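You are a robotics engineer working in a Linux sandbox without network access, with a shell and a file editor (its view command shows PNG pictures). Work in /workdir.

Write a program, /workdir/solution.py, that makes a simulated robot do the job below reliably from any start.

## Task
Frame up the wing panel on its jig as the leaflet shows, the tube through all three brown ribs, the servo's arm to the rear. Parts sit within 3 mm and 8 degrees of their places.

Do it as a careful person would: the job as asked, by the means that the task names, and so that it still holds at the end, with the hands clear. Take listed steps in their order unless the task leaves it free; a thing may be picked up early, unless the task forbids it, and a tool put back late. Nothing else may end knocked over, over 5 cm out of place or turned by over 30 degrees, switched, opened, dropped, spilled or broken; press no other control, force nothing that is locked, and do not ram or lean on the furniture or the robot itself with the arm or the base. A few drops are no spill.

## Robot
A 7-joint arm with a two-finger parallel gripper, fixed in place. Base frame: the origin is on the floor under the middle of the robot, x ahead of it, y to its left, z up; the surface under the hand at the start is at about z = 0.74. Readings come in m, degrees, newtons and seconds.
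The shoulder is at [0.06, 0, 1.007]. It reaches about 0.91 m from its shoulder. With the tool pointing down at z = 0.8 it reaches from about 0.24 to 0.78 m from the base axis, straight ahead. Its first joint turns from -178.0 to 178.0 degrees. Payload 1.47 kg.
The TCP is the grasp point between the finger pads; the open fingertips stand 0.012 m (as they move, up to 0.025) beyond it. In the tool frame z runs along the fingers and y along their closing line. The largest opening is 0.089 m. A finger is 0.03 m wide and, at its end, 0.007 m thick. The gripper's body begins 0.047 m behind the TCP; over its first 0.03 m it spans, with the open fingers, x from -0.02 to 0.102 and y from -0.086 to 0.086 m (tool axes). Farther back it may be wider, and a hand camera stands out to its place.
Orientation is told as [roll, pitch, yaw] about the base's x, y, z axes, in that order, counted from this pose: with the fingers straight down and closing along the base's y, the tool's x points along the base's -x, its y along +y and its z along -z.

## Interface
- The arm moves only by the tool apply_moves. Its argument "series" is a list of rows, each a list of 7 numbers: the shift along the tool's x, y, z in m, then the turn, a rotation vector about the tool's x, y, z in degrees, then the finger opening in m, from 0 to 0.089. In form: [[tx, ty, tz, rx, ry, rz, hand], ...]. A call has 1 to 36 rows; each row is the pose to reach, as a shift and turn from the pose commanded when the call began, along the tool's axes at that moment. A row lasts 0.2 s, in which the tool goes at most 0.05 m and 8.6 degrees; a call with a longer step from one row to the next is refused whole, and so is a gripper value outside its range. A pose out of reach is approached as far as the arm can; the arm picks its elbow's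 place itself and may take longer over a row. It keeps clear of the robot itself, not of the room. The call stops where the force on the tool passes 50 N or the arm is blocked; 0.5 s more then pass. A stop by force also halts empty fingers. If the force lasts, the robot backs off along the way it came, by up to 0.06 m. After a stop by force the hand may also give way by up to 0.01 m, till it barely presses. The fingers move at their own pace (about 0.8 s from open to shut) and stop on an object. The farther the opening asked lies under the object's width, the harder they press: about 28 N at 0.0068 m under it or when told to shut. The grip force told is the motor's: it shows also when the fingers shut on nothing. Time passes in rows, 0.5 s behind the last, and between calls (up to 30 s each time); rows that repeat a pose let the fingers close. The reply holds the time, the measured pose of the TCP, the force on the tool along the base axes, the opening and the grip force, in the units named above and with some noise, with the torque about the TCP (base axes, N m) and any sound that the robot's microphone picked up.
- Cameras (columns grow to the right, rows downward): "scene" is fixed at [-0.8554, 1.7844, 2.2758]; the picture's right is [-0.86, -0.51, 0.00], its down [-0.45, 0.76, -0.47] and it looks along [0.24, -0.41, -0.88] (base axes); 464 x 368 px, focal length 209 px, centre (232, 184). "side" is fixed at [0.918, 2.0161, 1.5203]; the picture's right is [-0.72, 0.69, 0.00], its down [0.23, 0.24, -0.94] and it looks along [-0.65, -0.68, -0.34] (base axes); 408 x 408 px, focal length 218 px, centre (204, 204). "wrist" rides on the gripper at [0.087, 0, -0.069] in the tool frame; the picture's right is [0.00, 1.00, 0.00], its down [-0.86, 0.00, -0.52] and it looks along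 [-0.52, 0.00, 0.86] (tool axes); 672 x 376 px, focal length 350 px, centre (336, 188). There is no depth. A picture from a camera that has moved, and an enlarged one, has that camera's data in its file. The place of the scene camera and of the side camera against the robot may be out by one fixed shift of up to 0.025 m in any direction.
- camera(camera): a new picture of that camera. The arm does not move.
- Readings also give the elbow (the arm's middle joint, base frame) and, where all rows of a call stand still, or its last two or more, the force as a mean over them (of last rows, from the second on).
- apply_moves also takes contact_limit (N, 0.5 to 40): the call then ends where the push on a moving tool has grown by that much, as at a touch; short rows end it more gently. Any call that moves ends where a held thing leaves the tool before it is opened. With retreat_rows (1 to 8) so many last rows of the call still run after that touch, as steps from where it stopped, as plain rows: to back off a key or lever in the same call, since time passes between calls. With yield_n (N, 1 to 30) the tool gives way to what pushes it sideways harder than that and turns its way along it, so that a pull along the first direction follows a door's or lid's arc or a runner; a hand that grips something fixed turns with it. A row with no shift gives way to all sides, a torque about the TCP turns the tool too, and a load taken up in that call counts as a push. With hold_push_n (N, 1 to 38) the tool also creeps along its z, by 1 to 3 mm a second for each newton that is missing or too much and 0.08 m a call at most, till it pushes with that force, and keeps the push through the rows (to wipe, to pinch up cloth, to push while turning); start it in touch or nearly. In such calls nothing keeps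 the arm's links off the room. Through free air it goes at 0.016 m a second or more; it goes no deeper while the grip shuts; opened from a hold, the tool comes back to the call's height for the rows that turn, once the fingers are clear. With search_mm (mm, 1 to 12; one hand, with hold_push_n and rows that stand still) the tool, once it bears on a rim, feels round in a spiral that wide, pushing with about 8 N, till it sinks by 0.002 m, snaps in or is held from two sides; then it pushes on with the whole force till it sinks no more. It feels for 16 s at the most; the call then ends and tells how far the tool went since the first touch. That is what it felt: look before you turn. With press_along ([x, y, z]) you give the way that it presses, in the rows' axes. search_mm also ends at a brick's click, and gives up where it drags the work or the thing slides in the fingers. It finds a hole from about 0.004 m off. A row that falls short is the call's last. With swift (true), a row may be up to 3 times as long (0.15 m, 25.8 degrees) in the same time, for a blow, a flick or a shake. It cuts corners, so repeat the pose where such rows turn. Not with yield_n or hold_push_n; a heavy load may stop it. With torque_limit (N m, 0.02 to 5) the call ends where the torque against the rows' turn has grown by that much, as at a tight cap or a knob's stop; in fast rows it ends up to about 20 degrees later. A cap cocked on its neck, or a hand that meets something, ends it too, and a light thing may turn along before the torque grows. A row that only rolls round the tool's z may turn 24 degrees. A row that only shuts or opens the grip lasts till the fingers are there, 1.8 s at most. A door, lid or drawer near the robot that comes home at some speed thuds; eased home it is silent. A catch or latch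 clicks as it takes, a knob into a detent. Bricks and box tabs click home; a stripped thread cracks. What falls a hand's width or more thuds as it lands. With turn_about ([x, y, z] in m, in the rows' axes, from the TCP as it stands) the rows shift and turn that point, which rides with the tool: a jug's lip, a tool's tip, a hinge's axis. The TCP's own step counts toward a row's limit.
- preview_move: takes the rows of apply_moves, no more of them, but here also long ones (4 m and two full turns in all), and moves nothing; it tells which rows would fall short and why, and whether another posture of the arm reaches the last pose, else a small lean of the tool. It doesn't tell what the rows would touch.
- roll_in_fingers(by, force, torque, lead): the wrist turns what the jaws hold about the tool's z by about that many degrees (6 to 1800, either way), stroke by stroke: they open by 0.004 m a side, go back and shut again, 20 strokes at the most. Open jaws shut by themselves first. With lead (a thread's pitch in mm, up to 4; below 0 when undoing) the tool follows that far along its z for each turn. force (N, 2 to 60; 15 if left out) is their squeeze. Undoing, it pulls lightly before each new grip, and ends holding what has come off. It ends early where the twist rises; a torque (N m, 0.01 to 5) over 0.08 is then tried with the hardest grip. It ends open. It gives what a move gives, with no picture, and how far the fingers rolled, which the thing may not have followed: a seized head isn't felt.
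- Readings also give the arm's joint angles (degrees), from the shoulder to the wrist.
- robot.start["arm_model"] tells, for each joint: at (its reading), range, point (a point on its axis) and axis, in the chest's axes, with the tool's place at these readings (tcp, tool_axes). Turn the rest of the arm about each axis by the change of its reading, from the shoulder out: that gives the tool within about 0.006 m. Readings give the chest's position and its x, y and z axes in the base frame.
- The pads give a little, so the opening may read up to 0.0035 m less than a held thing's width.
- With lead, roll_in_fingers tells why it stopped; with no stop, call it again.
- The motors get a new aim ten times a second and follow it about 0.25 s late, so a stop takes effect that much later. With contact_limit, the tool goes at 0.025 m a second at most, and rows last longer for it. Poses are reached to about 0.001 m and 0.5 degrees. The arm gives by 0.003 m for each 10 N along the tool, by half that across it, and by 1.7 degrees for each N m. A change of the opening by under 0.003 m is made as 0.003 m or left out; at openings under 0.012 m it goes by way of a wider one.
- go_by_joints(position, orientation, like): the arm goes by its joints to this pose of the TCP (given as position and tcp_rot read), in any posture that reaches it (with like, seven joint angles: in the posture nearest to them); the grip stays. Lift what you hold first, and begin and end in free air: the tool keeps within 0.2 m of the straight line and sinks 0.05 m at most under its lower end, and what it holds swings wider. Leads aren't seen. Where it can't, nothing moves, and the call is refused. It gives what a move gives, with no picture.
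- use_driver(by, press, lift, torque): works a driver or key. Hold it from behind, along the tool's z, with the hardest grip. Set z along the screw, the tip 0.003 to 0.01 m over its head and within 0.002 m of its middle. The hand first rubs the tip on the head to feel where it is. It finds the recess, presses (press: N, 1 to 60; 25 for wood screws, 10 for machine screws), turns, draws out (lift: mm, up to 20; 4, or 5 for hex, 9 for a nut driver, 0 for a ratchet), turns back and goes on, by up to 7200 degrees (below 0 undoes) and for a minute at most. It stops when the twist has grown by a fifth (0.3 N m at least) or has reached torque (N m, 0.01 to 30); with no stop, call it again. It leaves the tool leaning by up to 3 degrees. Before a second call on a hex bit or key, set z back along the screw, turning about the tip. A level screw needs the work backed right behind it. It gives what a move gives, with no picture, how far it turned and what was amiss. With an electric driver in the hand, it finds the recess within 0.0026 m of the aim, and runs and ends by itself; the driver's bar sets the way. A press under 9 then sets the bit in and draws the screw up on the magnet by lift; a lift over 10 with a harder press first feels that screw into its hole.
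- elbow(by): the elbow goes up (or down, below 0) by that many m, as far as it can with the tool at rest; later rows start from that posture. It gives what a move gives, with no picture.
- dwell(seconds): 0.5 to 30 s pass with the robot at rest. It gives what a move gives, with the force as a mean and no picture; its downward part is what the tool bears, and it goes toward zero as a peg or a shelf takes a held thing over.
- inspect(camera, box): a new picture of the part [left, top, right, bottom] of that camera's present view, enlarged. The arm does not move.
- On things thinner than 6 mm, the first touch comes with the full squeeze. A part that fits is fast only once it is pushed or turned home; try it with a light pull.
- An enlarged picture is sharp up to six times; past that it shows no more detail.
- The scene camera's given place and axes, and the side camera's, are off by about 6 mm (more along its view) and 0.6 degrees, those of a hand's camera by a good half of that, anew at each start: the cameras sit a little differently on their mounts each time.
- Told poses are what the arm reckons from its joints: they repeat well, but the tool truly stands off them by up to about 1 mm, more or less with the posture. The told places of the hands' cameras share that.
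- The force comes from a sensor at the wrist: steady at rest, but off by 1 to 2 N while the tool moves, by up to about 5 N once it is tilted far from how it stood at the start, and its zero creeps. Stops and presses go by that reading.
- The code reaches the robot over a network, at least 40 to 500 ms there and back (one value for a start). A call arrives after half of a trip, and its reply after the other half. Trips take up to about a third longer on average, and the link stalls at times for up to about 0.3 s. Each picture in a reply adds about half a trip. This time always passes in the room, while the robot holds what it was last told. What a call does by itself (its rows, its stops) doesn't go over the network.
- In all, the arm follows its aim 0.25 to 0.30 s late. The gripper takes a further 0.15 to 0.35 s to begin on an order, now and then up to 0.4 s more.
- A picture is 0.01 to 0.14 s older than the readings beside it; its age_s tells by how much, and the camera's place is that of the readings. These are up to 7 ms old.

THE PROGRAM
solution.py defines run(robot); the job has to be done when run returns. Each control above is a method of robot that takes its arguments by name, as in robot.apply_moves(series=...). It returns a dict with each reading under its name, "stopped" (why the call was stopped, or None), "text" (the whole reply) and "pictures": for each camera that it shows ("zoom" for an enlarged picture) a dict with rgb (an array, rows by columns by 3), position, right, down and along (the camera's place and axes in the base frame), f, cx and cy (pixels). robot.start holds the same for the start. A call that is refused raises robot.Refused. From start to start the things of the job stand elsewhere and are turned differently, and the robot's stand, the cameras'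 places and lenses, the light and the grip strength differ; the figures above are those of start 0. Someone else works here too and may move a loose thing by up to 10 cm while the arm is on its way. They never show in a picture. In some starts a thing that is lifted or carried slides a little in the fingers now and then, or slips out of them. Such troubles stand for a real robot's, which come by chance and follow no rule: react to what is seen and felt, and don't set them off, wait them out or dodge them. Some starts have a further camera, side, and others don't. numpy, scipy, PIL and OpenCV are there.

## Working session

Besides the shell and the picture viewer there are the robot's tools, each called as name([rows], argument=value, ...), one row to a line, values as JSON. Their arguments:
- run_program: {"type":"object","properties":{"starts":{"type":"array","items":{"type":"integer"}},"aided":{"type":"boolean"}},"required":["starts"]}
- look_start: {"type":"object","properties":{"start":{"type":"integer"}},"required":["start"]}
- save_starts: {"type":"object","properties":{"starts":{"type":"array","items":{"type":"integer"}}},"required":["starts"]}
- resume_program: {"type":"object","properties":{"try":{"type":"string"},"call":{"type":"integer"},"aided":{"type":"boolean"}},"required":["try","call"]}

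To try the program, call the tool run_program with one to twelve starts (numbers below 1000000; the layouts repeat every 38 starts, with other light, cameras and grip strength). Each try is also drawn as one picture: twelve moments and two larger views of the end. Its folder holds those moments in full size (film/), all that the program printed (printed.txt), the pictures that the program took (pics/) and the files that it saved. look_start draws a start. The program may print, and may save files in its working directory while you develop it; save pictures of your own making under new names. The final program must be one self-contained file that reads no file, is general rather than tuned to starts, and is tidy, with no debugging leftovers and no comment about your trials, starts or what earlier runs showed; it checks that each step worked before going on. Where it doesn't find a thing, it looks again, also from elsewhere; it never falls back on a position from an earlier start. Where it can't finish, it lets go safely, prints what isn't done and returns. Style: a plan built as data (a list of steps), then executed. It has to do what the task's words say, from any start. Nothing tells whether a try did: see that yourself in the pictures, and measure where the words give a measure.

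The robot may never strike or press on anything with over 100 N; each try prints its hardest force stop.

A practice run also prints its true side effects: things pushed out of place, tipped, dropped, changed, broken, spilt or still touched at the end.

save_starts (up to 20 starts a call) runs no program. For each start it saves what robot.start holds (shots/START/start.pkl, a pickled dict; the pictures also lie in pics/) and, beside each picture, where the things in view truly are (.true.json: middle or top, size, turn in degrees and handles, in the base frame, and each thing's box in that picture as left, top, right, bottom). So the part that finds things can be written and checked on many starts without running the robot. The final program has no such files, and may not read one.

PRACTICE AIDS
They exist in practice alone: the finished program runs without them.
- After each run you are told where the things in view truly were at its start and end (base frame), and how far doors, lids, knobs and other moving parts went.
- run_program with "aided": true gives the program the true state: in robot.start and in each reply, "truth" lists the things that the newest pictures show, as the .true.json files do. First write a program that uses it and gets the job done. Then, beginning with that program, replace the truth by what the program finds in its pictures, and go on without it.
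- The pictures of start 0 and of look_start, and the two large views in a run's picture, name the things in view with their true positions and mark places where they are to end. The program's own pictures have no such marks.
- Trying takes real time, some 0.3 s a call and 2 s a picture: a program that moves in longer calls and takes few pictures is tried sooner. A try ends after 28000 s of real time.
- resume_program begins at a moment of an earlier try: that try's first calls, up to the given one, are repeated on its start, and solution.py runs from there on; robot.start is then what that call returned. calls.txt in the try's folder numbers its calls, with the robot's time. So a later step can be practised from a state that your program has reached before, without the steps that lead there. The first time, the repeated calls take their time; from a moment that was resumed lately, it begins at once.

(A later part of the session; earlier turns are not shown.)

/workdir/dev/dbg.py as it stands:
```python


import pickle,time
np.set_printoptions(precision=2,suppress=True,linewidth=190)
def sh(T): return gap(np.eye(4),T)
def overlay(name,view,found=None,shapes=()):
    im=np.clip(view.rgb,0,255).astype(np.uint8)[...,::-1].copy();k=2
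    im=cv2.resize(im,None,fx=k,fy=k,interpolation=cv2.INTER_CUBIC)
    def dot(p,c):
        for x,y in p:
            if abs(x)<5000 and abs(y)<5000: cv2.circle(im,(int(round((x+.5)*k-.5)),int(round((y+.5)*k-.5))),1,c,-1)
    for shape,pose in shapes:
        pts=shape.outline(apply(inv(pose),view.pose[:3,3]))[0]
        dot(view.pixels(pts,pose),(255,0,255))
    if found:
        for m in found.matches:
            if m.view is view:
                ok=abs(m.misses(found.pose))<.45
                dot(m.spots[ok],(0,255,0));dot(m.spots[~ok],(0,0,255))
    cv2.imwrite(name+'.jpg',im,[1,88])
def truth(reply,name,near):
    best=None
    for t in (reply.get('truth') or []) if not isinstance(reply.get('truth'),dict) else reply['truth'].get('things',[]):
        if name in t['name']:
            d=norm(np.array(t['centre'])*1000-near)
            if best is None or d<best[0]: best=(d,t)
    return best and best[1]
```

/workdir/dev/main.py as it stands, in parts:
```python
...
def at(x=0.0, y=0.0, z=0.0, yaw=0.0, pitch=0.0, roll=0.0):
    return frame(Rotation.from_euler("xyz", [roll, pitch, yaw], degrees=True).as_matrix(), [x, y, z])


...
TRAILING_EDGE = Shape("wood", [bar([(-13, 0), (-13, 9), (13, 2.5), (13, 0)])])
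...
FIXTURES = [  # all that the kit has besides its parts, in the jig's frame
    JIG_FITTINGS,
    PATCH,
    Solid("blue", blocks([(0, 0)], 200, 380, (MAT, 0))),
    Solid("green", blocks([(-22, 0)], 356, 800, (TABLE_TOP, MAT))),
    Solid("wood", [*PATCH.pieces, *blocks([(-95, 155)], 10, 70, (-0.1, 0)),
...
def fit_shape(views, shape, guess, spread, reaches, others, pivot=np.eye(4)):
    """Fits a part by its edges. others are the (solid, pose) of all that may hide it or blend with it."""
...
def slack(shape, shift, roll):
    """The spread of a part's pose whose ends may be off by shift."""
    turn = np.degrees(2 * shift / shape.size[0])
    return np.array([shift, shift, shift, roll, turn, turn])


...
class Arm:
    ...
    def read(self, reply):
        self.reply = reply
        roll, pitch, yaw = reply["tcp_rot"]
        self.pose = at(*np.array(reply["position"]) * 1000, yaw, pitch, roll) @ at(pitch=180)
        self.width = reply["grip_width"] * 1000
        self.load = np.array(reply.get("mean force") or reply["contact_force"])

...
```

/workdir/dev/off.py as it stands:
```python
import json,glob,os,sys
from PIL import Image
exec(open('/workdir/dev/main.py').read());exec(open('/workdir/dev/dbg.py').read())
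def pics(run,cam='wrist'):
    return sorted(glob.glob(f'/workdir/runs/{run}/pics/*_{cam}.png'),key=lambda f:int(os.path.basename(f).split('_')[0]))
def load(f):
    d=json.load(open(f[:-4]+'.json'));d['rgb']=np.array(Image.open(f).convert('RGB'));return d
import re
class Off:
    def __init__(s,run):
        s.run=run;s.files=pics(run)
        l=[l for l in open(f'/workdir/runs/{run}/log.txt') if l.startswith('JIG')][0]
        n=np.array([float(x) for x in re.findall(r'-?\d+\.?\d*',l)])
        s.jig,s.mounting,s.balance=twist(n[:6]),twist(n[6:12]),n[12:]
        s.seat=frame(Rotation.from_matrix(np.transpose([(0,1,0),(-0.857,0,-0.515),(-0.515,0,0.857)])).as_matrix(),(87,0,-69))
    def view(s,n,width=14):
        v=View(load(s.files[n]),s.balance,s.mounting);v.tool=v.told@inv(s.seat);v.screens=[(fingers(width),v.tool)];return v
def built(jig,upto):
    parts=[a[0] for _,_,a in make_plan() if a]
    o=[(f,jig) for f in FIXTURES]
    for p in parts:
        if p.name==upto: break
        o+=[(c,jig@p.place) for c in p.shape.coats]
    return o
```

run_program(starts=[0,1,2,4,7], aided=true)

```text
start 0: the program ran to its end; ended at 423 s after 329 calls; force stops 1, the hardest at 50 N; side effects: none; picture: runs/045_start0/film.png
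truly, at the start (base frame, m): tall slotted spar middle [0.5, -0.316, 0.757], turned 0.0 degrees; root rib middle [0.411, 0.248, 0.761], turned -90.0 degrees; root rib middle [0.576, 0.211, 0.761], turned -90.0 degrees; root rib middle [0.411, 0.137, 0.761], turned -90.0 degrees; wing rib middle [0.411, 0.285, 0.761], turned -90.0 degrees; wing rib middle [0.411, 0.211, 0.761], turned -90.0 degrees; wing rib middle [0.411, 0.174, 0.761], turned -90.0 degrees; wing rib middle [0.576, 0.285, 0.761], turned -90.0 degrees; wing rib middle [0.576, 0.248, 0.761], turned -90.0 degrees; wing rib middle [0.576, 0.174, 0.761], turned -90.0 degrees; carbon joiner tube middle [0.37, 0.02, 0.761], turned -90.0 degrees; carbon top spar middle [0.5, -0.384, 0.762], turned 0.0 degrees; leading edge strip middle [0.5, -0.418, 0.766], turned 0.0 degrees; trailing edge strip middle [0.5, -0.464, 0.763], turned 0.0 degrees; sunscreen middle [0.365, 0.535, 0.781], turned -100.0 degrees; wing jig middle [0.52, -0.09, 0.759], turned -90.0 degrees
truly, at the end (base frame, m): tall slotted spar middle [0.499, -0.318, 0.757], turned 0.0 degrees; low slotted spar middle [0.5, -0.35, 0.755], turned 0.0 degrees; root rib middle [0.576, 0.211, 0.761], turned -90.0 degrees; root rib middle [0.411, 0.137, 0.761], turned -90.0 degrees; wing rib middle [0.411, 0.285, 0.761], turned -90.0 degrees; wing rib middle [0.411, 0.174, 0.761], turned -90.0 degrees; wing rib middle [0.576, 0.285, 0.761], turned -90.0 degrees; wing rib middle [0.576, 0.174, 0.761], turned -90.0 degrees; carbon joiner tube middle [0.37, 0.02, 0.761], turned -90.0 degrees; servo mount middle [0.336, -0.135, 0.759], turned -105.0 degrees; wing servo middle [0.384, -0.258, 0.764], turned 70.0 degrees; carbon top spar middle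 [0.5, -0.386, 0.762], turned 0.0 degrees; leading edge strip middle [0.448, -0.091, 0.768], turned -90.0 degrees; trailing edge strip middle [0.591, -0.09, 0.765], turned -90.0 degrees; wing jig middle [0.52, -0.09, 0.759], turned -90.0 degrees; green kit board middle [0.5, -0.09, 0.751], turned -90.0 degrees
mode 2 /workdir/runs/045_start0
trailing edge: it is not between the fingers
trailing edge: the fingers did not get hold of it
FAILED trailing edge the arm did not get through (out of reach)
TRUE trailing edge [72.26  0.57  3.59] -90.0 0
TRUE leading edge [ -18.94 -315.37    2.44] 0.0 90
leading edge: it has fallen over
leading edge: it is not between the fingers
OK leading edge
TRUE leading edge [-70.75  -0.33   6.36] -90.0 0

start 1: the program ran to its end; ended at 598 s after 480 calls; force stops 0; side effects: none; picture: runs/045_start1/film.png
truly, at the start (base frame, m): tall slotted spar middle [0.6, -0.366, 0.757], turned 0.0 degrees; low slotted spar middle [0.6, -0.4, 0.755], turned 0.0 degrees; root rib middle [0.511, 0.198, 0.761], turned -90.0 degrees; root rib middle [0.676, 0.161, 0.761], turned -90.0 degrees; root rib middle [0.511, 0.087, 0.761], turned -90.0 degrees; wing rib middle [0.511, 0.235, 0.761], turned -90.0 degrees; wing rib middle [0.511, 0.161, 0.761], turned -90.0 degrees; wing rib middle [0.511, 0.124, 0.761], turned -90.0 degrees; wing rib middle [0.676, 0.235, 0.761], turned -90.0 degrees; wing rib middle [0.676, 0.198, 0.761], turned -90.0 degrees; wing rib middle [0.676, 0.124, 0.761], turned -90.0 degrees; carbon joiner tube middle [0.47, -0.03, 0.761], turned -90.0 degrees; servo mount middle [0.465, -0.179, 0.759], turned 0.0 degrees; wing servo middle [0.42, -0.191, 0.764], turned 170.0 degrees; carbon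 top spar middle [0.6, -0.434, 0.762], turned 0.0 degrees; leading edge strip middle [0.6, -0.468, 0.766], turned 0.0 degrees
truly, at the end (base frame, m): tall slotted spar middle [0.6, -0.366, 0.757], turned 0.0 degrees; low slotted spar middle [0.6, -0.4, 0.755], turned 0.0 degrees; root rib middle [0.511, 0.198, 0.761], turned -90.0 degrees; root rib middle [0.676, 0.161, 0.761], turned -90.0 degrees; root rib middle [0.511, 0.087, 0.761], turned -90.0 degrees; wing rib middle [0.511, 0.235, 0.761], turned -90.0 degrees; wing rib middle [0.511, 0.161, 0.761], turned -90.0 degrees; wing rib middle [0.511, 0.124, 0.761], turned -90.0 degrees; wing rib middle [0.676, 0.235, 0.761], turned -90.0 degrees; wing rib middle [0.676, 0.198, 0.761], turned -90.0 degrees; wing rib middle [0.676, 0.124, 0.761], turned -90.0 degrees; carbon joiner tube middle [0.47, -0.03, 0.761], turned -90.0 degrees; servo mount middle [0.465, -0.18, 0.759], turned 0.0 degrees; wing servo middle [0.421, -0.191, 0.764], turned 170.0 degrees; carbon top spar middle [0.601, -0.429, 0.762], turned 0.0 degrees; leading edge strip middle [0.604, -0.46, 0.764], turned 1.0 degrees
truly, parts that move: teal mailer front wall turns from 90 (shut) to 0 (open) degrees: 0 at the start, 0 to 0 on the way, 0 at the end
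mode 3 /workdir/runs/045_start1
trailing edge: it is not between the fingers
OK trailing edge
TRUE trailing edge [69.58 -1.22  3.4 ] -90.0 0
TRUE leading edge [ -19.32 -318.25    2.46] 0.0 90
leading edge: the arm did not get through (out of reach)
leading edge: the fingers did not get hold of it
leading edge: the fingers did not get hold of it
leading edge: the fingers did not get hold of it
leading edge: the fingers did not get hold of it
leading edge: the fingers met something on the way down
leading edge: the arm did not get through (out of reach)
leading edge: the fingers did not get hold of it
FAILED leading edge it does not sit in its place
TRUE leading edge [ -15.32 -321.24    2.46] 1.0 90

start 2: the program ran to its end; ended at 306 s after 240 calls; force stops 0; side effects: none; picture: runs/045_start2/film.png
truly, at the start (base frame, m): tall slotted spar middle [0.65, -0.316, 0.757], turned 0.0 degrees; low slotted spar middle [0.65, -0.35, 0.755], turned 0.0 degrees; wing rib middle [0.726, 0.174, 0.761], turned -90.0 degrees; carbon joiner tube middle [0.52, 0.02, 0.761], turned -90.0 degrees; servo mount middle [0.476, -0.151, 0.759], turned -78.0 degrees; wing servo middle [0.499, -0.238, 0.764], turned 28.0 degrees; carbon top spar middle [0.65, -0.384, 0.762], turned 0.0 degrees; leading edge strip middle [0.65, -0.418, 0.766], turned 0.0 degrees; trailing edge strip middle [0.65, -0.464, 0.763], turned 0.0 degrees; green kit board middle [0.65, -0.09, 0.751], turned -90.0 degrees; wing jig middle [0.67, -0.09, 0.759], turned -90.0 degrees
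truly, at the end (base frame, m): tall slotted spar middle [0.65, -0.316, 0.757], turned 0.0 degrees; low slotted spar middle [0.65, -0.35, 0.755], turned 0.0 degrees; root rib middle [0.561, 0.137, 0.761], turned -90.0 degrees; wing rib middle [0.561, 0.174, 0.761], turned -90.0 degrees; carbon joiner tube middle [0.52, 0.02, 0.761], turned -90.0 degrees; servo mount middle [0.477, -0.151, 0.759], turned -78.0 degrees; wing servo middle [0.499, -0.238, 0.764], turned 28.0 degrees; leading edge strip middle [0.652, -0.414, 0.766], turned -1.0 degrees; trailing edge strip middle [0.742, -0.091, 0.765], turned -90.0 degrees; wing jig middle [0.671, -0.091, 0.759], turned -90.0 degrees; green kit board middle [0.65, -0.09, 0.751], turned -90.0 degrees; wing panel leaflet middle [0.997, -0.075, 0.873], turned -82.0 degrees
mode 0 /workdir/runs/045_start2
TRUE trailing edge [ -21.29 -348.2     2.75] 0.0 0
trailing edge: the fingers met something on the way down
trailing edge: it is not between the fingers
OK trailing edge
TRUE trailing edge [72.29 -3.08  3.71] -90.0 0

start 4: the program ran to its end; ended at 1261 s after 897 calls; force stops 0; side effects: none; picture: runs/045_start4/film.png
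truly, at the start (base frame, m): tall slotted spar middle [0.6, -0.316, 0.757], turned 0.0 degrees; low slotted spar middle [0.6, -0.35, 0.755], turned 0.0 degrees; root rib middle [0.676, 0.211, 0.761], turned -90.0 degrees; root rib middle [0.511, 0.137, 0.761], turned -90.0 degrees; wing rib middle [0.511, 0.285, 0.761], turned -90.0 degrees; wing rib middle [0.511, 0.174, 0.761], turned -90.0 degrees; wing rib middle [0.676, 0.285, 0.761], turned -90.0 degrees; wing rib middle [0.676, 0.248, 0.761], turned -90.0 degrees; wing rib middle [0.676, 0.174, 0.761], turned -90.0 degrees; carbon joiner tube middle [0.47, 0.02, 0.761], turned -90.0 degrees; servo mount middle [0.454, -0.162, 0.759], turned -138.0 degrees; wing servo middle [0.456, -0.281, 0.764], turned -3.0 degrees; carbon top spar middle [0.6, -0.384, 0.762], turned 0.0 degrees; leading edge strip middle [0.6, -0.418, 0.766], turned 0.0 degrees; trailing edge strip middle [0.6, -0.464, 0.763], turned 0.0 degrees; wing jig middle [0.62, -0.09, 0.759], turned -90.0 degrees
truly, at the end (base frame, m): tall slotted spar middle [0.601, -0.317, 0.757], turned 0.0 degrees; low slotted spar middle [0.601, -0.351, 0.755], turned 0.0 degrees; root rib middle [0.512, 0.136, 0.761], turned -90.0 degrees; wing rib middle [0.512, 0.284, 0.761], turned -90.0 degrees; wing rib middle [0.512, 0.173, 0.761], turned -90.0 degrees; wing rib middle [0.677, 0.284, 0.761], turned -90.0 degrees; carbon joiner tube middle [0.471, 0.019, 0.761], turned -90.0 degrees; servo mount middle [0.455, -0.163, 0.759], turned -138.0 degrees; wing servo middle [0.457, -0.282, 0.764], turned -3.0 degrees; carbon top spar middle [0.601, -0.385, 0.762], turned 0.0 degrees; leading edge strip middle [0.549, -0.09, 0.768], turned -90.0 degrees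; trailing edge strip middle [0.692, -0.091, 0.765], turned -90.0 degrees; wing jig middle [0.621, -0.09, 0.759], turned -90.0 degrees; green kit board middle [0.601, -0.091, 0.751], turned -90.0 degrees; wing panel leaflet middle [0.944, -0.028, 0.873], turned -87.0 degrees
mode 1 /workdir/runs/045_start4
trailing edge: the fingers met something on the way down
trailing edge: it is not between the fingers
trailing edge: the fingers met something on the way down
OK trailing edge
TRUE trailing edge [71.43  1.01  3.3 ] -90.0 0
TRUE leading edge [ -23.46 -314.02    2.42] 0.0 90
leading edge: it is not between the fingers
leading edge: it is not between the fingers
leading edge: the fingers did not get hold of it
leading edge: it does not go into its place
OK leading edge
TRUE leading edge [-71.57   0.96   6.18] -90.0 0

start 7: the program ran to its end; ended at 604 s after 424 calls; force stops 0; side effects: none; picture: runs/045_start7/film.png
truly, at the start (base frame, m): tall slotted spar middle [0.65, -0.266, 0.757], turned 0.0 degrees; low slotted spar middle [0.65, -0.3, 0.755], turned 0.0 degrees; root rib middle [0.561, 0.298, 0.761], turned -90.0 degrees; root rib middle [0.726, 0.261, 0.761], turned -90.0 degrees; root rib middle [0.561, 0.187, 0.761], turned -90.0 degrees; wing rib middle [0.561, 0.335, 0.761], turned -90.0 degrees; wing rib middle [0.561, 0.261, 0.761], turned -90.0 degrees; wing rib middle [0.561, 0.224, 0.761], turned -90.0 degrees; wing rib middle [0.726, 0.335, 0.761], turned -90.0 degrees; wing rib middle [0.726, 0.298, 0.761], turned -90.0 degrees; wing rib middle [0.726, 0.224, 0.761], turned -90.0 degrees; carbon joiner tube middle [0.52, 0.07, 0.761], turned -90.0 degrees; servo mount middle [0.512, -0.1, 0.759], turned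 -15.0 degrees; wing servo middle [0.529, -0.215, 0.764], turned -153.0 degrees; carbon top spar middle [0.65, -0.334, 0.762], turned 0.0 degrees; leading edge strip middle [0.65, -0.368, 0.766], turned 0.0 degrees
truly, at the end (base frame, m): tall slotted spar middle [0.65, -0.266, 0.757], turned 0.0 degrees; low slotted spar middle [0.65, -0.3, 0.755], turned 0.0 degrees; root rib middle [0.561, 0.298, 0.761], turned -90.0 degrees; root rib middle [0.726, 0.261, 0.761], turned -90.0 degrees; root rib middle [0.561, 0.187, 0.761], turned -90.0 degrees; wing rib middle [0.561, 0.335, 0.761], turned -90.0 degrees; wing rib middle [0.561, 0.261, 0.761], turned -90.0 degrees; wing rib middle [0.561, 0.224, 0.761], turned -90.0 degrees; wing rib middle [0.726, 0.335, 0.761], turned -90.0 degrees; wing rib middle [0.726, 0.298, 0.761], turned -90.0 degrees; wing rib middle [0.726, 0.224, 0.761], turned -90.0 degrees; carbon joiner tube middle [0.52, 0.07, 0.761], turned -90.0 degrees; servo mount middle [0.512, -0.1, 0.759], turned -15.0 degrees; wing servo middle [0.529, -0.215, 0.764], turned -153.0 degrees; carbon top spar middle [0.65, -0.334, 0.762], turned 0.0 degrees; leading edge strip middle [0.654, -0.366, 0.766], turned 1.0 degrees
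mode 4 /workdir/runs/045_start7
trailing edge: the fingers did not get hold of it
OK trailing edge
TRUE trailing edge [72.63  1.33  3.97] -90.0 0
TRUE leading edge [ -19.01 -314.78    3.16] 0.0 90
leading edge: the fingers did not get hold of it
leading edge: the fingers did not get hold of it
leading edge: the fingers did not get hold of it
leading edge: the arm did not get through (out of reach)
leading edge: the fingers did not get hold of it
leading edge: the fingers did not get hold of it
leading edge: the fingers did not get hold of it
leading edge: the fingers did not get hold of it
FAILED leading edge it does not sit in its place
TRUE leading edge [ -15.   -324.77    5.18] 1.0 0
```

```bash
cd /workdir/runs; for s in 0 1 7; do head -42 045_start$s/log.txt | cut -c1-170; echo; done
```

```text
mode 2 /workdir/runs/045_start0
JIG [518.74 -90.62 761.52  -0.     0.09   0.04] [ 0.83  2.3  -5.18  0.04  0.04  0.04] [0.92 1.   1.1 ]
   fit[fit_bar] n14 0.98 376 [-0.14  0.19 -0.09  0.    0.04 -0.02] T-m [ 1.2  0.4 -1. ] yaw 0.0 tilt 0
   AT trailing edge t 46 err 384.8 [ -20.33 -373.69   -2.     -0.      0.04   -0.05] 
   GRASP [-20.    0.   -3.2] yaw 0 (0, 37)
   fit[take] n15 0.99 132 [0.   0.04 0.03 0.01 0.01 0.02] T-m [ 1.2  0.4 -1. ] yaw 0.0 tilt 0
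    tips c [ -39.78 -373.65    1.18] F [-0.1  0.1 -0.1] w 37.1 
    tips c [ -40.37 -374.15   -4.32] F [ 0.  -0.1  0.1] w 37.1 
   fit[sight] n16 0.99 71 [-0.   -0.33  0.    0.   -0.    0.02] T-m [ 1.3 -0.5 -0.3] yaw -90.0 tilt 0
   jig[sight] 0.98 284 [-0.43  0.24 -0.2  -0.01  0.01 -0.  ]
    part c [71.31 -0.3  14.23] F [-0.13  0.16 -0.18] w 25.6 
    part c [70.62  0.7  12.33] F [-0.03 -0.11 -0.1 ] w 25.6 
    part   [70.72  0.5  10.23] F [-0.07  0.01 -0.24] w 25.6 
    part   [71.22 -0.3   8.23] F [-0.08  0.06 -0.23] w 25.6 
    part   [71.16  0.97  6.36] F [-0.14  0.75  0.35] w 25.6 
    part   [70.92  0.92  4.6 ] F [0.16 2.81 1.34] w 25.6 
    part   [70.86  0.82  3.6 ] F [0.62 2.5  2.27] w 25.6 
    part   [71.03  0.96  3.37] F [-0.73  2.36  4.44] w 25.6 
    part   [71.03  0.96  3.17] F [-2.05  2.62  6.53] w 25.6 
    part   [71.06  0.99  3.13] F [-2.99  2.03 10.2 ] w 25.6 
    part   [68.85  2.07  3.06] F [0.11 0.05 0.74] w 25.6 
   SINK 3.3
   fit[fit_bar] n20 0.63 165 [ 1.5  -2.89  2.07 -0.    1.19 -0.5 ] T-m [ 1.3  1.9 -2.8] yaw -90.0 tilt 0
   fit[fit_bar] n20 0.97 251 [ 1.3  -3.13  3.73 -0.    0.02 -0.37] T-m [ 0.4  1.6 -5.1] yaw -90.0 tilt 0
   fit[fit_bar] n20 0.62 155 [ 1.93 -1.06  5.14  0.   -0.14 -0.23] T-m [ 0.7  2.3 -5.4] yaw -90.0 tilt 0
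   fit[fit_bar] n20 0.56 134 [-0.08 -3.54  1.16  0.   -0.09 -0.42] T-m [ 0.9  0.2 -3.5] yaw -90.0 tilt 0
   fit[fit_bar] n20 0.56 139 [ 2.36  0.79  5.35 -0.   -0.36 -0.17] T-m [ 0.4  2.7 -5.7] yaw -90.0 tilt 0
   AT trailing edge t 100 err 5.6 [ 67.77  -1.03   4.1  -14.99   0.01 -90.34] [  1.03  -3.53   4.1  -14.99   0.06  -0.34]
   fit[fit_bar] n28 0.80 206 [ 1.35 -0.9  -2.44 -0.    1.59 -0.13] T-m [ 1.3  2.1 -2.7] yaw -90.0 tilt 0
   fit[fit_bar] n28 0.80 206 [-4.62 -0.9  -2.45 -0.    1.61 -0.13] T-m [ 1.4  2.1 -2.7] yaw -90.0 tilt 0
   fit[fit_bar] n28 0.73 199 [-0.19 -0.9  -2.24 -0.    1.63 -0.14] T-m [ 1.3 -5.4 -2.9] yaw -90.0 tilt 0
   fit[fit_bar] n28 0.77 187 [ 1.2  -0.92 -2.68 -0.    1.68 -0.15] T-m [ 1.4 14.  -2.4] yaw -90.0 tilt 0
   fit[fit_bar] n28 0.68 196 [-0.19 -0.89 -2.05 -0.    1.65 -0.14] T-m [  1.3 -11.4  -3. ] yaw -90.0 tilt 0
   fit[fit_bar] n28 0.76 183 [-0.8  -0.94 -2.84 -0.    1.7  -0.15] T-m [ 1.5 18.  -2.3] yaw -90.0 tilt 0
   fit[fit_bar] n28 0.66 195 [-0.19 -0.86 -1.94 -0.    1.62 -0.14] T-m [  1.2 -17.4  -3.1] yaw -90.0 tilt 0
   fit[fit_bar] n28 0.98 250 [ 0.47  0.06 -0.36 -0.    0.21  0.08] T-m [ 0.5  1.1 -4.7] yaw -90.0 tilt 0
   fit[fit_bar] n28 0.76 194 [ 1.44 -1.99 -2.39 -0.    1.2  -0.57] T-m [ 1.7  2.2 -2.3] yaw -90.0 tilt 0
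   fit[fit_bar] n28 0.68 169 [ 1.1  -0.09  3.24  0.   -0.07 -0.04] T-m [-1.1  1.7 -8. ] yaw -90.0 tilt 0
   fit[fit_bar] n28 0.55 137 [ 1.88  0.91  2.34 -0.   -0.68  0.26] T-m [ 0.8  2.5 -7.6] yaw -90.0 tilt 0
   fit[fit_bar] n28 0.98 250 [-5.5   0.06 -0.36 -0.    0.22  0.08] T-m [ 0.5  1.2 -4.7] yaw -90.0 tilt 0
   fit[fit_bar] n28 0.76 195 [-4.51 -1.99 -2.39 -0.    1.27 -0.6 ] T-m [ 1.8  2.2 -2.3] yaw -90.0 tilt 0
   fit[fit_bar] n28 0.68 170 [-4.62 -0.09  3.24  0.   -0.07 -0.04] T-m [-1.1  2.  -8. ] yaw -90.0 tilt 0

mode 3 /workdir/runs/045_start1
JIG [ 619.42 -138.76  761.64    0.02    0.04   -0.02] [-3.73  2.85 -7.45  0.36  0.29  0.22] [0.95 0.99 1.08]
   fit[fit_bar] n14 0.89 306 [ 0.14  0.3   0.26  0.   -0.08  0.06] T-m [ 0.6 -1.6 -1.3] yaw 0.0 tilt 0
   AT trailing edge t 44 err 384.5 [ -19.91 -373.56   -1.67   -0.02   -0.08    0.05] 
   GRASP [-20.    0.   -3.2] yaw 0 (10, 37)
   fit[take] n15 1.00 119 [-0.   -0.3   0.    0.    0.   -0.08] T-m [ 0.6 -1.3 -1.3] yaw 0.0 tilt 0
    tips c [ -41.67 -373.92    5.1 ] F [-0.4  0.   0.2] w 36.9 
    tips c [ -39.82 -374.13   -2.29] F [-0.2  0.4  0.1] w 36.9 
   fit[sight] n16 0.99 67 [-0.    0.61 -0.   -0.    0.   -0.17] T-m [ 0.8 -1.6 -0.3] yaw -90.0 tilt 0
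   jig[sight] 1.00 269 [ 0.06  0.05 -0.25  0.   -0.03 -0.05]
    part c [71.36  0.55 13.59] F [-0.06 -0.01 -0.07] w 25.7 
    part c [72.06 -0.35 12.59] F [-0.02  0.1   0.09] w 25.7 
    part   [70.77 -0.55 10.49] F [ 0.1   0.24 -0.02] w 25.7 
    part   [71.27  0.25  8.39] F [-0.03  0.26 -0.1 ] w 25.7 
    part   [71.57 -0.25  5.99] F [ 0.02 -0.23  0.08] w 25.7 
    part   [71.47  0.15  4.09] F [ 0.18 -0.23  0.01] w 25.7 
    part   [71.76  0.19  3.75] F [-1.02  0.19  2.67] w 25.7 
    part   [71.86  0.09  3.75] F [-2.58  0.48  4.86] w 25.7 
    part   [71.86  0.13  3.7 ] F [-1.97  1.05  5.96] w 25.7 
    part   [71.81  0.09  3.75] F [-1.11  0.29  6.74] w 25.7 
    part   [71.81  0.13  3.7 ] F [-1.93  0.48  8.26] w 25.7 
    part   [71.76  0.19  3.75] F [ 0.71 -0.13  3.65] w 25.7 
    part   [70.82 -0.15  3.89] F [ 1.33 -0.24  2.1 ] w 25.7 
   SINK 4.0
   fit[fit_bar] n20 0.72 191 [-0.36 -1.49  2.21 -0.   -0.38  0.76] T-m [-0.3 -1.6 -3.1] yaw -90.0 tilt 0
   fit[fit_bar] n20 0.93 235 [-0.14 -2.08  3.43  0.   -0.37  0.4 ] T-m [-0.7 -1.4 -4.7] yaw -90.0 tilt 0
   fit[fit_bar] n20 0.80 200 [ 0.75 -1.94  2.17 -0.    0.98 -0.1 ] T-m [ 0.7 -0.4 -2.5] yaw -90.0 tilt 0
   fit[fit_bar] n20 0.60 121 [-1.07 -2.51  0.94  0.   -0.38  0.29] T-m [-0.1 -2.3 -2.9] yaw -90.0 tilt 0
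   fit[fit_bar] n20 0.58 146 [ 0.71 -2.72 -0.4   0.    1.15 -0.51] T-m [ 0.4 -0.4  0.8] yaw -90.0 tilt 0
   AT trailing edge t 96 err 5.6 [ 69.18  -0.08   3.94 -14.98  -0.19 -89.56] [  0.08  -2.12   3.94 -14.97  -0.24   0.41]
   fit[fit_bar] n28 0.77 201 [-0.25 -0.45 -2.2  -0.   -0.1   0.36] T-m [-0.2 -1.6 -2.5] yaw -90.0 tilt 0
   fit[fit_bar] n28 0.76 198 [-6.25 -0.45 -2.2  -0.   -0.1   0.36] T-m [-0.2 -1.6 -2.5] yaw -90.0 tilt 0
   fit[fit_bar] n28 0.71 189 [ 0.01 -0.48 -2.22 -0.   -0.11  0.37] T-m [-0.1 -7.4 -2.5] yaw -90.0 tilt 0
   fit[fit_bar] n28 0.73 173 [ 0.13 -0.26 -1.76 -0.    1.11  0.15] T-m [-0.5 10.9 -3. ] yaw -90.0 tilt 0
   fit[fit_bar] n28 0.65 186 [ 0.01 -0.53 -2.25 -0.   -0.12  0.37] T-m [ -0.  -13.4  -2.4] yaw -90.0 tilt 0
   fit[fit_bar] n28 0.74 175 [-0.93 -0.29 -1.96 -0.    1.22  0.12] T-m [-0.5 15.8 -2.8] yaw -90.0 tilt 0
   fit[fit_bar] n28 0.62 186 [ 0.01 -0.57 -2.24 -0.   -0.11  0.37] T-m [  0.  -19.4  -2.4] yaw -90.0 tilt 0
   fit[fit_bar] n28 0.92 230 [-0.09  0.14 -0.38  0.    0.06  0.1 ] T-m [-0.7 -1.5 -4.3] yaw -90.0 tilt 0
   fit[fit_bar] n28 0.82 212 [-0.02 -2.05 -2.5  -0.    0.27 -0.06] T-m [ 0.7 -1.4 -1.8] yaw -90.0 tilt 0
   fit[fit_bar] n28 0.70 174 [ 0.8  -0.16  4.17  0.   -0.32 -0.04] T-m [-2.6 -0.6 -8.4] yaw -90.0 tilt 0
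   fit[fit_bar] n28 0.49 121 [ 1.2   0.6   1.82 -0.   -1.04  0.43] T-m [-0.3 -0.3 -6.6] yaw -90.0 tilt 0
   fit[fit_bar] n28 0.92 230 [-6.06  0.14 -0.39  0.    0.06  0.1 ] T-m [-0.7 -1.4 -4.3] yaw -90.0 tilt 0

mode 4 /workdir/runs/045_start7
JIG [669.36 -41.24 761.19   0.07   0.13  -0.07] [-0.24 -0.1  -2.66 -0.21 -0.2   0.46] [0.92 1.   1.1 ]
   fit[fit_bar] n14 0.94 343 [ 0.71  0.36  0.77 -0.   -0.09  0.05] T-m [ 0.4  0.9 -1. ] yaw 0.0 tilt 0
   AT trailing edge t 50 err 384.7 [ -19.55 -373.85   -1.27   -0.07   -0.09    0.03] 
   GRASP [-20.    0.   -3.2] yaw 0 (2, 37)
   fit[take] n15 0.99 121 [ 0.   -0.03  0.01  0.    0.01 -0.04] 
    tips c [ -39.38 -373.16    3.88] F [ 0.1 -0.1  0.2] w 37.2 
    tips c [ -39.45 -374.58   -3.51] F [ 0.2  0.  -0.2] w 37.2 
   fit[sight] n16 0.99 70 [-0.  -0.8  0.   0.  -0.  -0.3] T-m [ 0.4  1.3 -0.1] yaw -90.0 tilt 2
   jig[sight] 0.99 280 [ 0.21 -0.04 -0.16 -0.   -0.04 -0.03]
    part c [71.67  0.34 13.08] F [ 0.12 -0.11  0.06] w 26.0 
    part c [71.27  0.34 12.08] F [ 0.15 -0.17  0.15] w 26.0 
    part   [71.82 -0.77  9.88] F [ 0.07 -0.01  0.23] w 26.0 
    part   [71.58  0.33  7.98] F [ 0.14 -0.16  0.21] w 26.0 
    part   [71.92  0.33  7.78] F [-1.27 -0.11  2.7 ] w 26.0 
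    part   [71.86  0.37  7.64] F [-0.8  -0.09  4.06] w 26.0 
    part   [71.86  0.37  7.64] F [-1.81 -0.08  5.47] w 26.0 
    part   [71.96  0.37  7.54] F [-2.75 -0.02  6.86] w 26.0 
    part   [71.94  0.37  7.44] F [-1.11  0.05  7.33] w 26.0 
    part   [69.79  0.32  4.08] F [ 0.68 -0.03  1.91] w 26.0 
   SINK 7.6
   RUB drops
    part   [70.23  0.2   3.8 ] F [-0.13  2.61  0.96] w 26.0 
    part   [70.43  0.24  3.46] F [-2.17  1.76  4.25] w 26.0 
    part   [70.47  0.14  3.36] F [-0.76  1.66  5.17] w 26.0 
    part   [70.47  0.14  3.36] F [-1.51  1.7   6.46] w 26.0 
    part   [70.47  0.17  3.32] F [-2.26  0.75  7.96] w 26.0 
    part   [69.43  0.37  3.12] F [1.78 0.4  3.13] w 26.0 
    part   [69.39  0.44  3.26] F [-0.29 -0.54  2.67] w 26.0 
    part   [69.13  1.23  3.36] F [ 0.17 -0.61  1.08] w 26.0 
   SINK 3.3
   fit[fit_bar] n20 0.79 195 [ 0.78 -0.3   1.03 -0.    0.89 -0.16] T-m [ 0.4  2.2 -1.4] yaw -90.0 tilt 0
   fit[fit_bar] n20 0.96 226 [ 0.66 -0.73  4.24 -0.    0.    0.17] T-m [-0.3  2.1 -4.7] yaw -90.0 tilt 0
   fit[fit_bar] n20 0.75 177 [ 1.16 -0.9   0.36 -0.    1.09 -0.54] T-m [ 1.1  2.7 -0.5] yaw -90.0 tilt 0
   fit[fit_bar] n20 0.76 132 [-0.26 -0.69  0.02  0.    0.67  0.27] T-m [ 0.7  1.2 -0.8] yaw -90.0 tilt 0
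   fit[fit_bar] n20 0.54 130 [ 2.79  1.3   4.24 -0.    0.86 -0.79] T-m [ 1.1  4.3 -4.7] yaw -90.0 tilt 0
   AT trailing edge t 116 err 5.6 [ 70.75  -0.76   4.42 -14.87   0.16 -89.9 ] [  0.76  -0.55   4.42 -14.87   0.14   0.12]
   fit[fit_bar] n28 0.81 201 [ 0.3  -0.8  -3.32 -0.    1.02 -0.4 ] T-m [ 0.5  2.4 -1.4] yaw -90.0 tilt 0
   fit[fit_bar] n28 0.80 201 [-5.68 -0.8  -3.32 -0.    1.03 -0.4 ] T-m [ 0.5  2.5 -1.4] yaw -90.0 tilt 0
   fit[fit_bar] n28 0.73 186 [-0.15 -0.75 -3.22 -0.    1.   -0.39] T-m [ 0.5 -4.  -1.5] yaw -90.0 tilt 0
   fit[fit_bar] n28 0.73 172 [-2.23 -0.85 -3.47 -0.    1.05 -0.41] T-m [ 0.6 11.9 -1.2] yaw -90.0 tilt 0
   fit[fit_bar] n28 0.69 191 [-0.15 -0.71 -3.1  -0.    1.02 -0.4 ] T-m [  0.4 -10.   -1.6] yaw -90.0 tilt 0
```

```bash
cd /workdir/runs; for s in 7 1 0; do echo == $s; awk '/TRUE leading edge/{f=1} f' 045_start$s/log.txt | grep -v "fit\[fit_bar\]" | cut -c1-150 | head -44; done
```

```text
== 7
TRUE leading edge [ -19.01 -314.78    3.16] 0.0 90
   AT leading edge t 202 err 320.1 [ -20.11 -322.88    3.65  -90.04    0.17    0.07] 
   GRASP [20.  3.  7.] yaw 180 (0, 19)
   fit[take] n52 0.98 136 [-0.   -0.02 -0.04  0.03  0.11 -0.01] T-m [ 0.3  0.9 -1.1] yaw 0.0 tilt 90
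    tips c [   0.63 -315.68    7.28] F [0.  0.2 0. ] w 18.9 
    tips c [   0.74 -315.94    0.88] F [ 0.   0.2 -0.1] w 18.9 
leading edge: the fingers did not get hold of it
   AT leading edge t 260 err 321.9 [ -19.13 -324.52    3.71  -90.04   -0.      0.1 ] 
   GRASP [-20.   3.   7.] yaw 180 (0, 19)
   fit[take] n65 1.00 141 [ 0.   -0.03 -0.07  0.04  0.06  0.01] T-m [ 0.6  0.7 -0.6] yaw 0.0 tilt 90
    tips c [ -38.97 -317.25    6.28] F [0.2 0.2 0.3] w 20.0 
    tips c [ -38.01 -317.36    0.69] F [ 0.  -0.2  0.4] w 20.0 
leading edge: the fingers did not get hold of it
   AT leading edge t 316 err 324.2 [ -18.31 -326.69    3.72  -90.13    0.31   -0.28] 
   GRASP [-60.   3.   7.] yaw 180 (0, 25)
   fit[take] n78 1.00 142 [ 0.   -0.03 -0.19  0.04  0.04  0.02] T-m [ 0.5  1.4 -0.9] yaw 0.0 tilt 90
    tips c [ -76.57 -319.31    7.35] F [-0.2  0.3  0.3] w 24.8 
    tips c [ -78.36 -318.54    0.74] F [0.  0.2 0. ] w 24.8 
leading edge: the fingers did not get hold of it
   AT leading edge t 372 err 324.4 [ -17.67 -326.76    3.83  -90.08   -0.09   -0.47] 
   GRASP [60.  3.  7.] yaw 180 (0, 25)
leading edge: the arm did not get through (out of reach)
   AT leading edge t 412 err 324.3 [ -17.94 -326.73    3.9   -90.1    -0.19   -0.57] 
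   GRASP [20.  3.  7.] yaw 0 (4, 25)
   fit[take] n103 1.00 145 [-0.   -0.02  0.05  0.04  0.04 -0.  ] T-m [ 0.6  0.7 -1. ] yaw -1.0 tilt 90
    tips c [   2.74 -319.39    8.21] F [-0.2 -0.3 -0.1] w 24.4 
    tips c [   3.8  -319.62    2.19] F [-0.4  0.1 -0.2] w 24.4 
leading edge: the fingers did not get hold of it
   AT leading edge t 460 err 319.7 [ -16.53 -321.88    4.45  -90.04   -0.27    0.11] 
   GRASP [-60.   3.   7.] yaw 0 (0, 19)
   fit[take] n116 0.94 130 [ 0.   -0.02 -0.14  0.03  0.1   0.02] T-m [ 0.8  1.2 -1. ] yaw 0.0 tilt 90
    tips c [ -75.52 -314.22    6.51] F [ 0.1 -0.2 -0.1] w 18.9 
    tips c [ -75.4  -315.21    1.21] F [0. 0. 0.] w 18.9 
leading edge: the fingers did not get hold of it
   AT leading edge t 505 err 320.8 [ -15.65 -322.87    4.07  -90.06   -0.04    0.05] 
   GRASP [-20.   3.   7.] yaw 0 (0, 19)
   fit[take] n129 1.00 136 [ 0.   -0.02 -0.03  0.04  0.    0.01] T-m [ 0.9  0.9 -1. ] yaw 0.0 tilt 90
    tips c [ -34.36 -315.95    6.99] F [-0.3  0.1  0.2] w 20.0 
    tips c [ -35.23 -315.86    0.99] F [-0.3  0.3  0.4] w 20.0 
leading edge: the fingers did not get hold of it
   AT leading edge t 550 err 322.4 [ -15.04 -324.29    3.81  -90.05   -0.13    0.03] 
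   GRASP [60.  3.  7.] yaw 0 (12, 19)
   fit[take] n142 0.99 125 [-0.   -0.01 -0.24  0.03  0.01 -0.01] T-m [-0.2  0.6 -1.6] yaw 0.0 tilt 90
    tips c [  45.2  -316.97   10.54] F [-0.1  0.1 -0.2] w 20.0 
== 1
TRUE leading edge [ -19.32 -318.25    2.46] 0.0 90
   fit[search] 0.99 474 [ -48.47 -310.93   -0.76   94.1    -0.19    0.09]
   fit[search] 0.71 333 [ -40.31 -316.44    2.27   19.27   -0.09    0.06]
   fit[search] 0.99 477 [   7.42 -324.28    0.54  -78.14   -0.06    0.04]
   fit[search] 0.99 477 [   2.44 -324.29    0.53  -78.14   -0.06    0.04]
   fit[search] 0.99 477 [   1.66 -324.29    0.54  -78.17   -0.06    0.04]
   fit[search] 0.93 452 [   1.59 -324.29    0.52  -78.14   -0.08    0.03]
   fit[search] 0.71 338 [ -88.18 -317.14    2.58 -157.28   -0.07    0.02]
   fit[search] 0.97 450 [  57.4  -310.74   -0.31   94.5    -0.19    0.09]
   fit[search] 0.99 453 [  56.55 -310.75   -0.36   94.41   -0.17    0.09]
   AT leading edge t 252 err 325.2 [   1.98 -323.67    4.32  -90.02   -0.16    0.1 ] 
   GRASP [20.  3.  7.] yaw 180 (0, 19)
leading edge: the arm did not get through (out of reach)
   AT leading edge t 286 err 321.3 [ -19.52 -323.97    3.74  -90.04   -0.01    0.04] 
   GRASP [-20.   3.   7.] yaw 180 (0, 19)
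   fit[take] n86 1.00 123 [ 0.   -0.02  0.07  0.03 -0.02  0.  ] T-m [ 0.4 -1.5 -1.1] yaw 0.0 tilt 90
    tips c [ -40.47 -317.66    6.22] F [-0.3  0.2 -0.4] w 18.9 
    tips c [ -39.13 -316.74    0.52] F [-0.5  0.3 -0.3] w 18.9 
leading edge: the fingers did not get hold of it
   AT leading edge t 337 err 319.1 [ -19.54 -321.72    3.7   -90.03    0.08    0.38] 
   GRASP [60.  3.  7.] yaw 0 (15, 19)
   fit[take] n99 0.98 129 [-0.   -0.02 -0.17  0.03  0.02 -0.01] T-m [ 0.2 -0.8 -1.2] yaw 0.0 tilt 90
    tips c [  39.13 -314.93   10.7 ] F [ 0.2  0.  -0.1] w 19.2 
    tips c [  40.23 -314.48    4.4 ] F [0. 0. 0.] w 19.2 
leading edge: the fingers did not get hold of it
   AT leading edge t 377 err 317.9 [ -19.72 -320.55    3.84  -90.02   -0.05    1.12] 
   GRASP [-60.   3.   7.] yaw 180 (0, 19)
   fit[take] n112 1.00 129 [ 0.   -0.02 -0.11  0.03  0.03  0.01] T-m [ 0.2 -0.9 -1.2] yaw 1.0 tilt 90
    tips c [ -79.68 -314.61    6.19] F [-0.2  0.   0. ] w 18.9 
    tips c [ -79.91 -314.88    1.29] F [-0.2  0.1  0. ] w 18.9 
leading edge: the fingers did not get hold of it
   AT leading edge t 429 err 317.2 [ -18.58 -319.65    4.11  -90.03   -0.17    0.89] 
   GRASP [-20.   3.   7.] yaw 0 (0, 19)
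   fit[take] n125 0.99 140 [ 0.   -0.02 -0.02  0.03  0.1   0.01] T-m [ 0.2 -1.7 -1.7] yaw 1.0 tilt 90
    tips c [ -38.58 -313.06    6.82] F [0.4 0.2 0.2] w 19.2 
    tips c [ -38.96 -312.54    0.82] F [ 0.  -0.2  0. ] w 19.2 
leading edge: the fingers did not get hold of it
   AT leading edge t 469 err 315.4 [ -17.41 -317.69    3.63  -90.      0.01    1.1 ] 
   GRASP [60.  3.  7.] yaw 0 (15, 25)
   fit[take] n138 0.98 130 [-0.   -0.02 -0.15  0.03  0.04 -0.01] T-m [ 0.3 -1.5 -1.4] yaw 1.0 tilt 90
    tips c [  41.03 -309.4     9.47] F [-0.2  0.2 -0.1] w 24.8 
    tips c [  42.67 -309.94    7.98] F [-0.7  0.2  2.7] w 24.8 
    tips c [  41.55 -318.55   11.93] F [-0.2  0.5  0.3] w 12.1 stopped in row 8: the force on the tool changed by as much a
    tips c [  42.92 -332.35   11.9 ] F [0.  1.5 3. ] w 11.5 
== 0
TRUE leading edge [ -18.94 -315.37    2.44] 0.0 90
   AT leading edge t 208 err 319.7 [ -20.88 -322.55    3.99  -90.01   -0.14   -0.07] 
   GRASP [20.  3.  7.] yaw 180 (0, 19)
   fit[take] n61 0.99 139 [-0.   -0.02  0.29  0.04 -0.02 -0.01] T-m [ 1.3 -0.  -1.1] yaw 0.0 tilt 90
    tips c [  -0.74 -315.38    6.75] F [0.1 0.2 0. ] w 18.9 
    tips c [  -0.18 -314.98   -0.15] F [0.1 0.3 0.1] w 18.9 
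    part c [ -19.89 -360.29    7.77] F [-0.11 -0.16 -0.17] w 12.5 stopped in row 10: the force on the tool changed by as much 
    part   [ -19.96 -360.4     7.14] F [-0.24  0.48  2.63] w 12.5 
    part   [ -19.96 -360.5     7.04] F [-0.57  0.81  3.97] w 12.5 
    part   [ -19.86 -360.54    6.79] F [-0.83  1.14  5.72] w 12.5 
    part   [ -19.83 -360.14    6.32] F [-0.27  0.85  6.47] w 12.5 
    part   [ -19.73 -360.27    5.98] F [-0.55  2.21  9.03] w 12.5 
    part   [ -19.98 -359.06    5.66] F [0.23 0.45 2.43] w 12.5 
   SINK 4.9
   AT leading edge t 281 err 379.0 [ -18.7  -380.79    2.34  125.      0.4   177.51] 
leading edge: it has fallen over
   AT leading edge t 291 err 379.2 [ -20.61 -368.76    4.23  -89.99   -0.07  177.44] 
   GRASP [20.  3.  7.] yaw 180 (0, 25)
   fit[take] n78 1.00 139 [-0.   -0.02 -0.02  0.03  0.   -0.01] T-m [-0.8  0.2 -1.3] yaw 177.0 tilt 90
    tips c [ -42.33 -374.69    7.01] F [-0.1  0.2  0.2] w 25.3 
    tips c [ -42.1  -374.62    0.31] F [-0.1  0.   0.3] w 25.3 
    part   [ -20.72 -369.72   12.83] F [ 1.  -0.6  3. ] w 0.0 stopped in row 3: the force on the tool passed its limit at 
leading edge: it is not between the fingers
   AT leading edge t 332 err 374.8 [ -23.89 -371.67   -1.33    0.      0.12  177.49] 
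   GRASP [-20.   0.   1.] yaw 0 (0, 22)
   fit[take] n91 1.00 131 [ 0.   -0.22  0.01 -0.01  0.   -0.01] T-m [-1.9  0.3 -0.5] yaw 178.0 tilt 0
    tips c [  -1.14 -372.64    4.41] F [ 0.   0.  -0.1] w 22.1 
    tips c [  -0.31 -372.76   -0.49] F [ 0.  -0.2 -0.1] w 22.1 
   fit[sight] n92 0.92 55 [-0.   -0.31 -0.    0.    0.    0.05] T-m [ 0.9 -0.4  0.1] yaw -90.0 tilt 0
   jig[sight] 0.90 276 [ 0.58 -0.09 -0.44 -0.03  0.    0.07]
    part c [-70.91  -0.16  18.  ] F [0.01 0.09 0.16] w 10.9 
    part c [-71.18  -0.19  17.11] F [0.14 0.04 0.14] w 10.9 
    part   [-71.38  -0.29  14.91] F [-0.03  0.06  0.21] w 10.9 
    part   [-71.47  -0.09  12.91] F [-0.07 -0.05  0.2 ] w 10.9 
    part   [-71.57  -0.09  10.91] F [-0.14 -0.03  0.1 ] w 10.9 
    part   [-72.27  -0.79   9.11] F [0.02 0.05 0.22] w 10.9 
    part   [-71.46  -0.19   7.01] F [-0.19 -0.13  0.22] w 10.9 
    part   [-71.12  -0.57   5.55] F [0.24 0.09 1.5 ] w 10.9 
    part   [-70.91   0.08   3.69] F [ 1.21 -0.79  2.32] w 10.9 
    part   [-70.76   0.27   3.12] F [ 0.03 -0.01  5.02] w 10.9 
    part   [-70.71   0.07   3.32] F [0.63 0.89 5.69] w 10.9 
    part   [-70.56   0.12   3.28] F [-1.63  0.11  8.66] w 10.9 
    part   [-71.07   0.36   3.54] F [ 2.83 -0.64  1.14] w 10.9 
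    part   [-71.06   0.36   3.55] F [ 1.18 -0.01  0.99] w 10.9 
```

```bash
cd /workdir/dev; cat > h5.py <<'E'
exec(open('/workdir/dev/off.py').read())
o=Off('045_start0');oth=[(f,o.jig) for f in FIXTURES]
print(len(o.files),[os.path.basename(f) for f in o.files[:24]])
views=[o.view(n,33) for n in (17,18,19,20)]
g=o.jig@at(69.5,0,0,-90)
f=fit_shape(views,TRAILING_EDGE,g,slack(TRAILING_EDGE,2.5,0.01),(4,2,1,.7),oth,at(*TRAILING_EDGE.middle))
print(f.share,f.count,sh(inv(o.jig)@f.pose))
for i,v in enumerate(views): overlay(f'/tmp/te{i}',v,f,[])
ims=[cv2.imread(f'/tmp/te{i}.jpg') for i in range(4)]
cv2.imwrite('/tmp/te.png',cv2.resize(np.vstack([np.hstack(ims[:2]),np.hstack(ims[2:])]),None,fx=.7,fy=.7,interpolation=cv2.INTER_AREA))
E
python3 h5.py
```

```text
98 ['000_wrist.png', '003_wrist.png', '007_wrist.png', '010_wrist.png', '014_wrist.png', '017_wrist.png', '021_wrist.png', '025_wrist.png', '028_wrist.png', '032_wrist.png', '035_wrist.png', '038_wrist.png', '040_wrist.png', '042_wrist.png', '045_wrist.png', '049_wrist.png', '062_wrist.png', '083_wrist.png', '089_wrist.png', '091_wrist.png', '093_wrist.png', '097_wrist.png', '099_wrist.png', '102_wrist.png']
0.6479400749063671 173 [ 67.96  -1.23   1.83   0.91   0.91 -90.5 ]
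```

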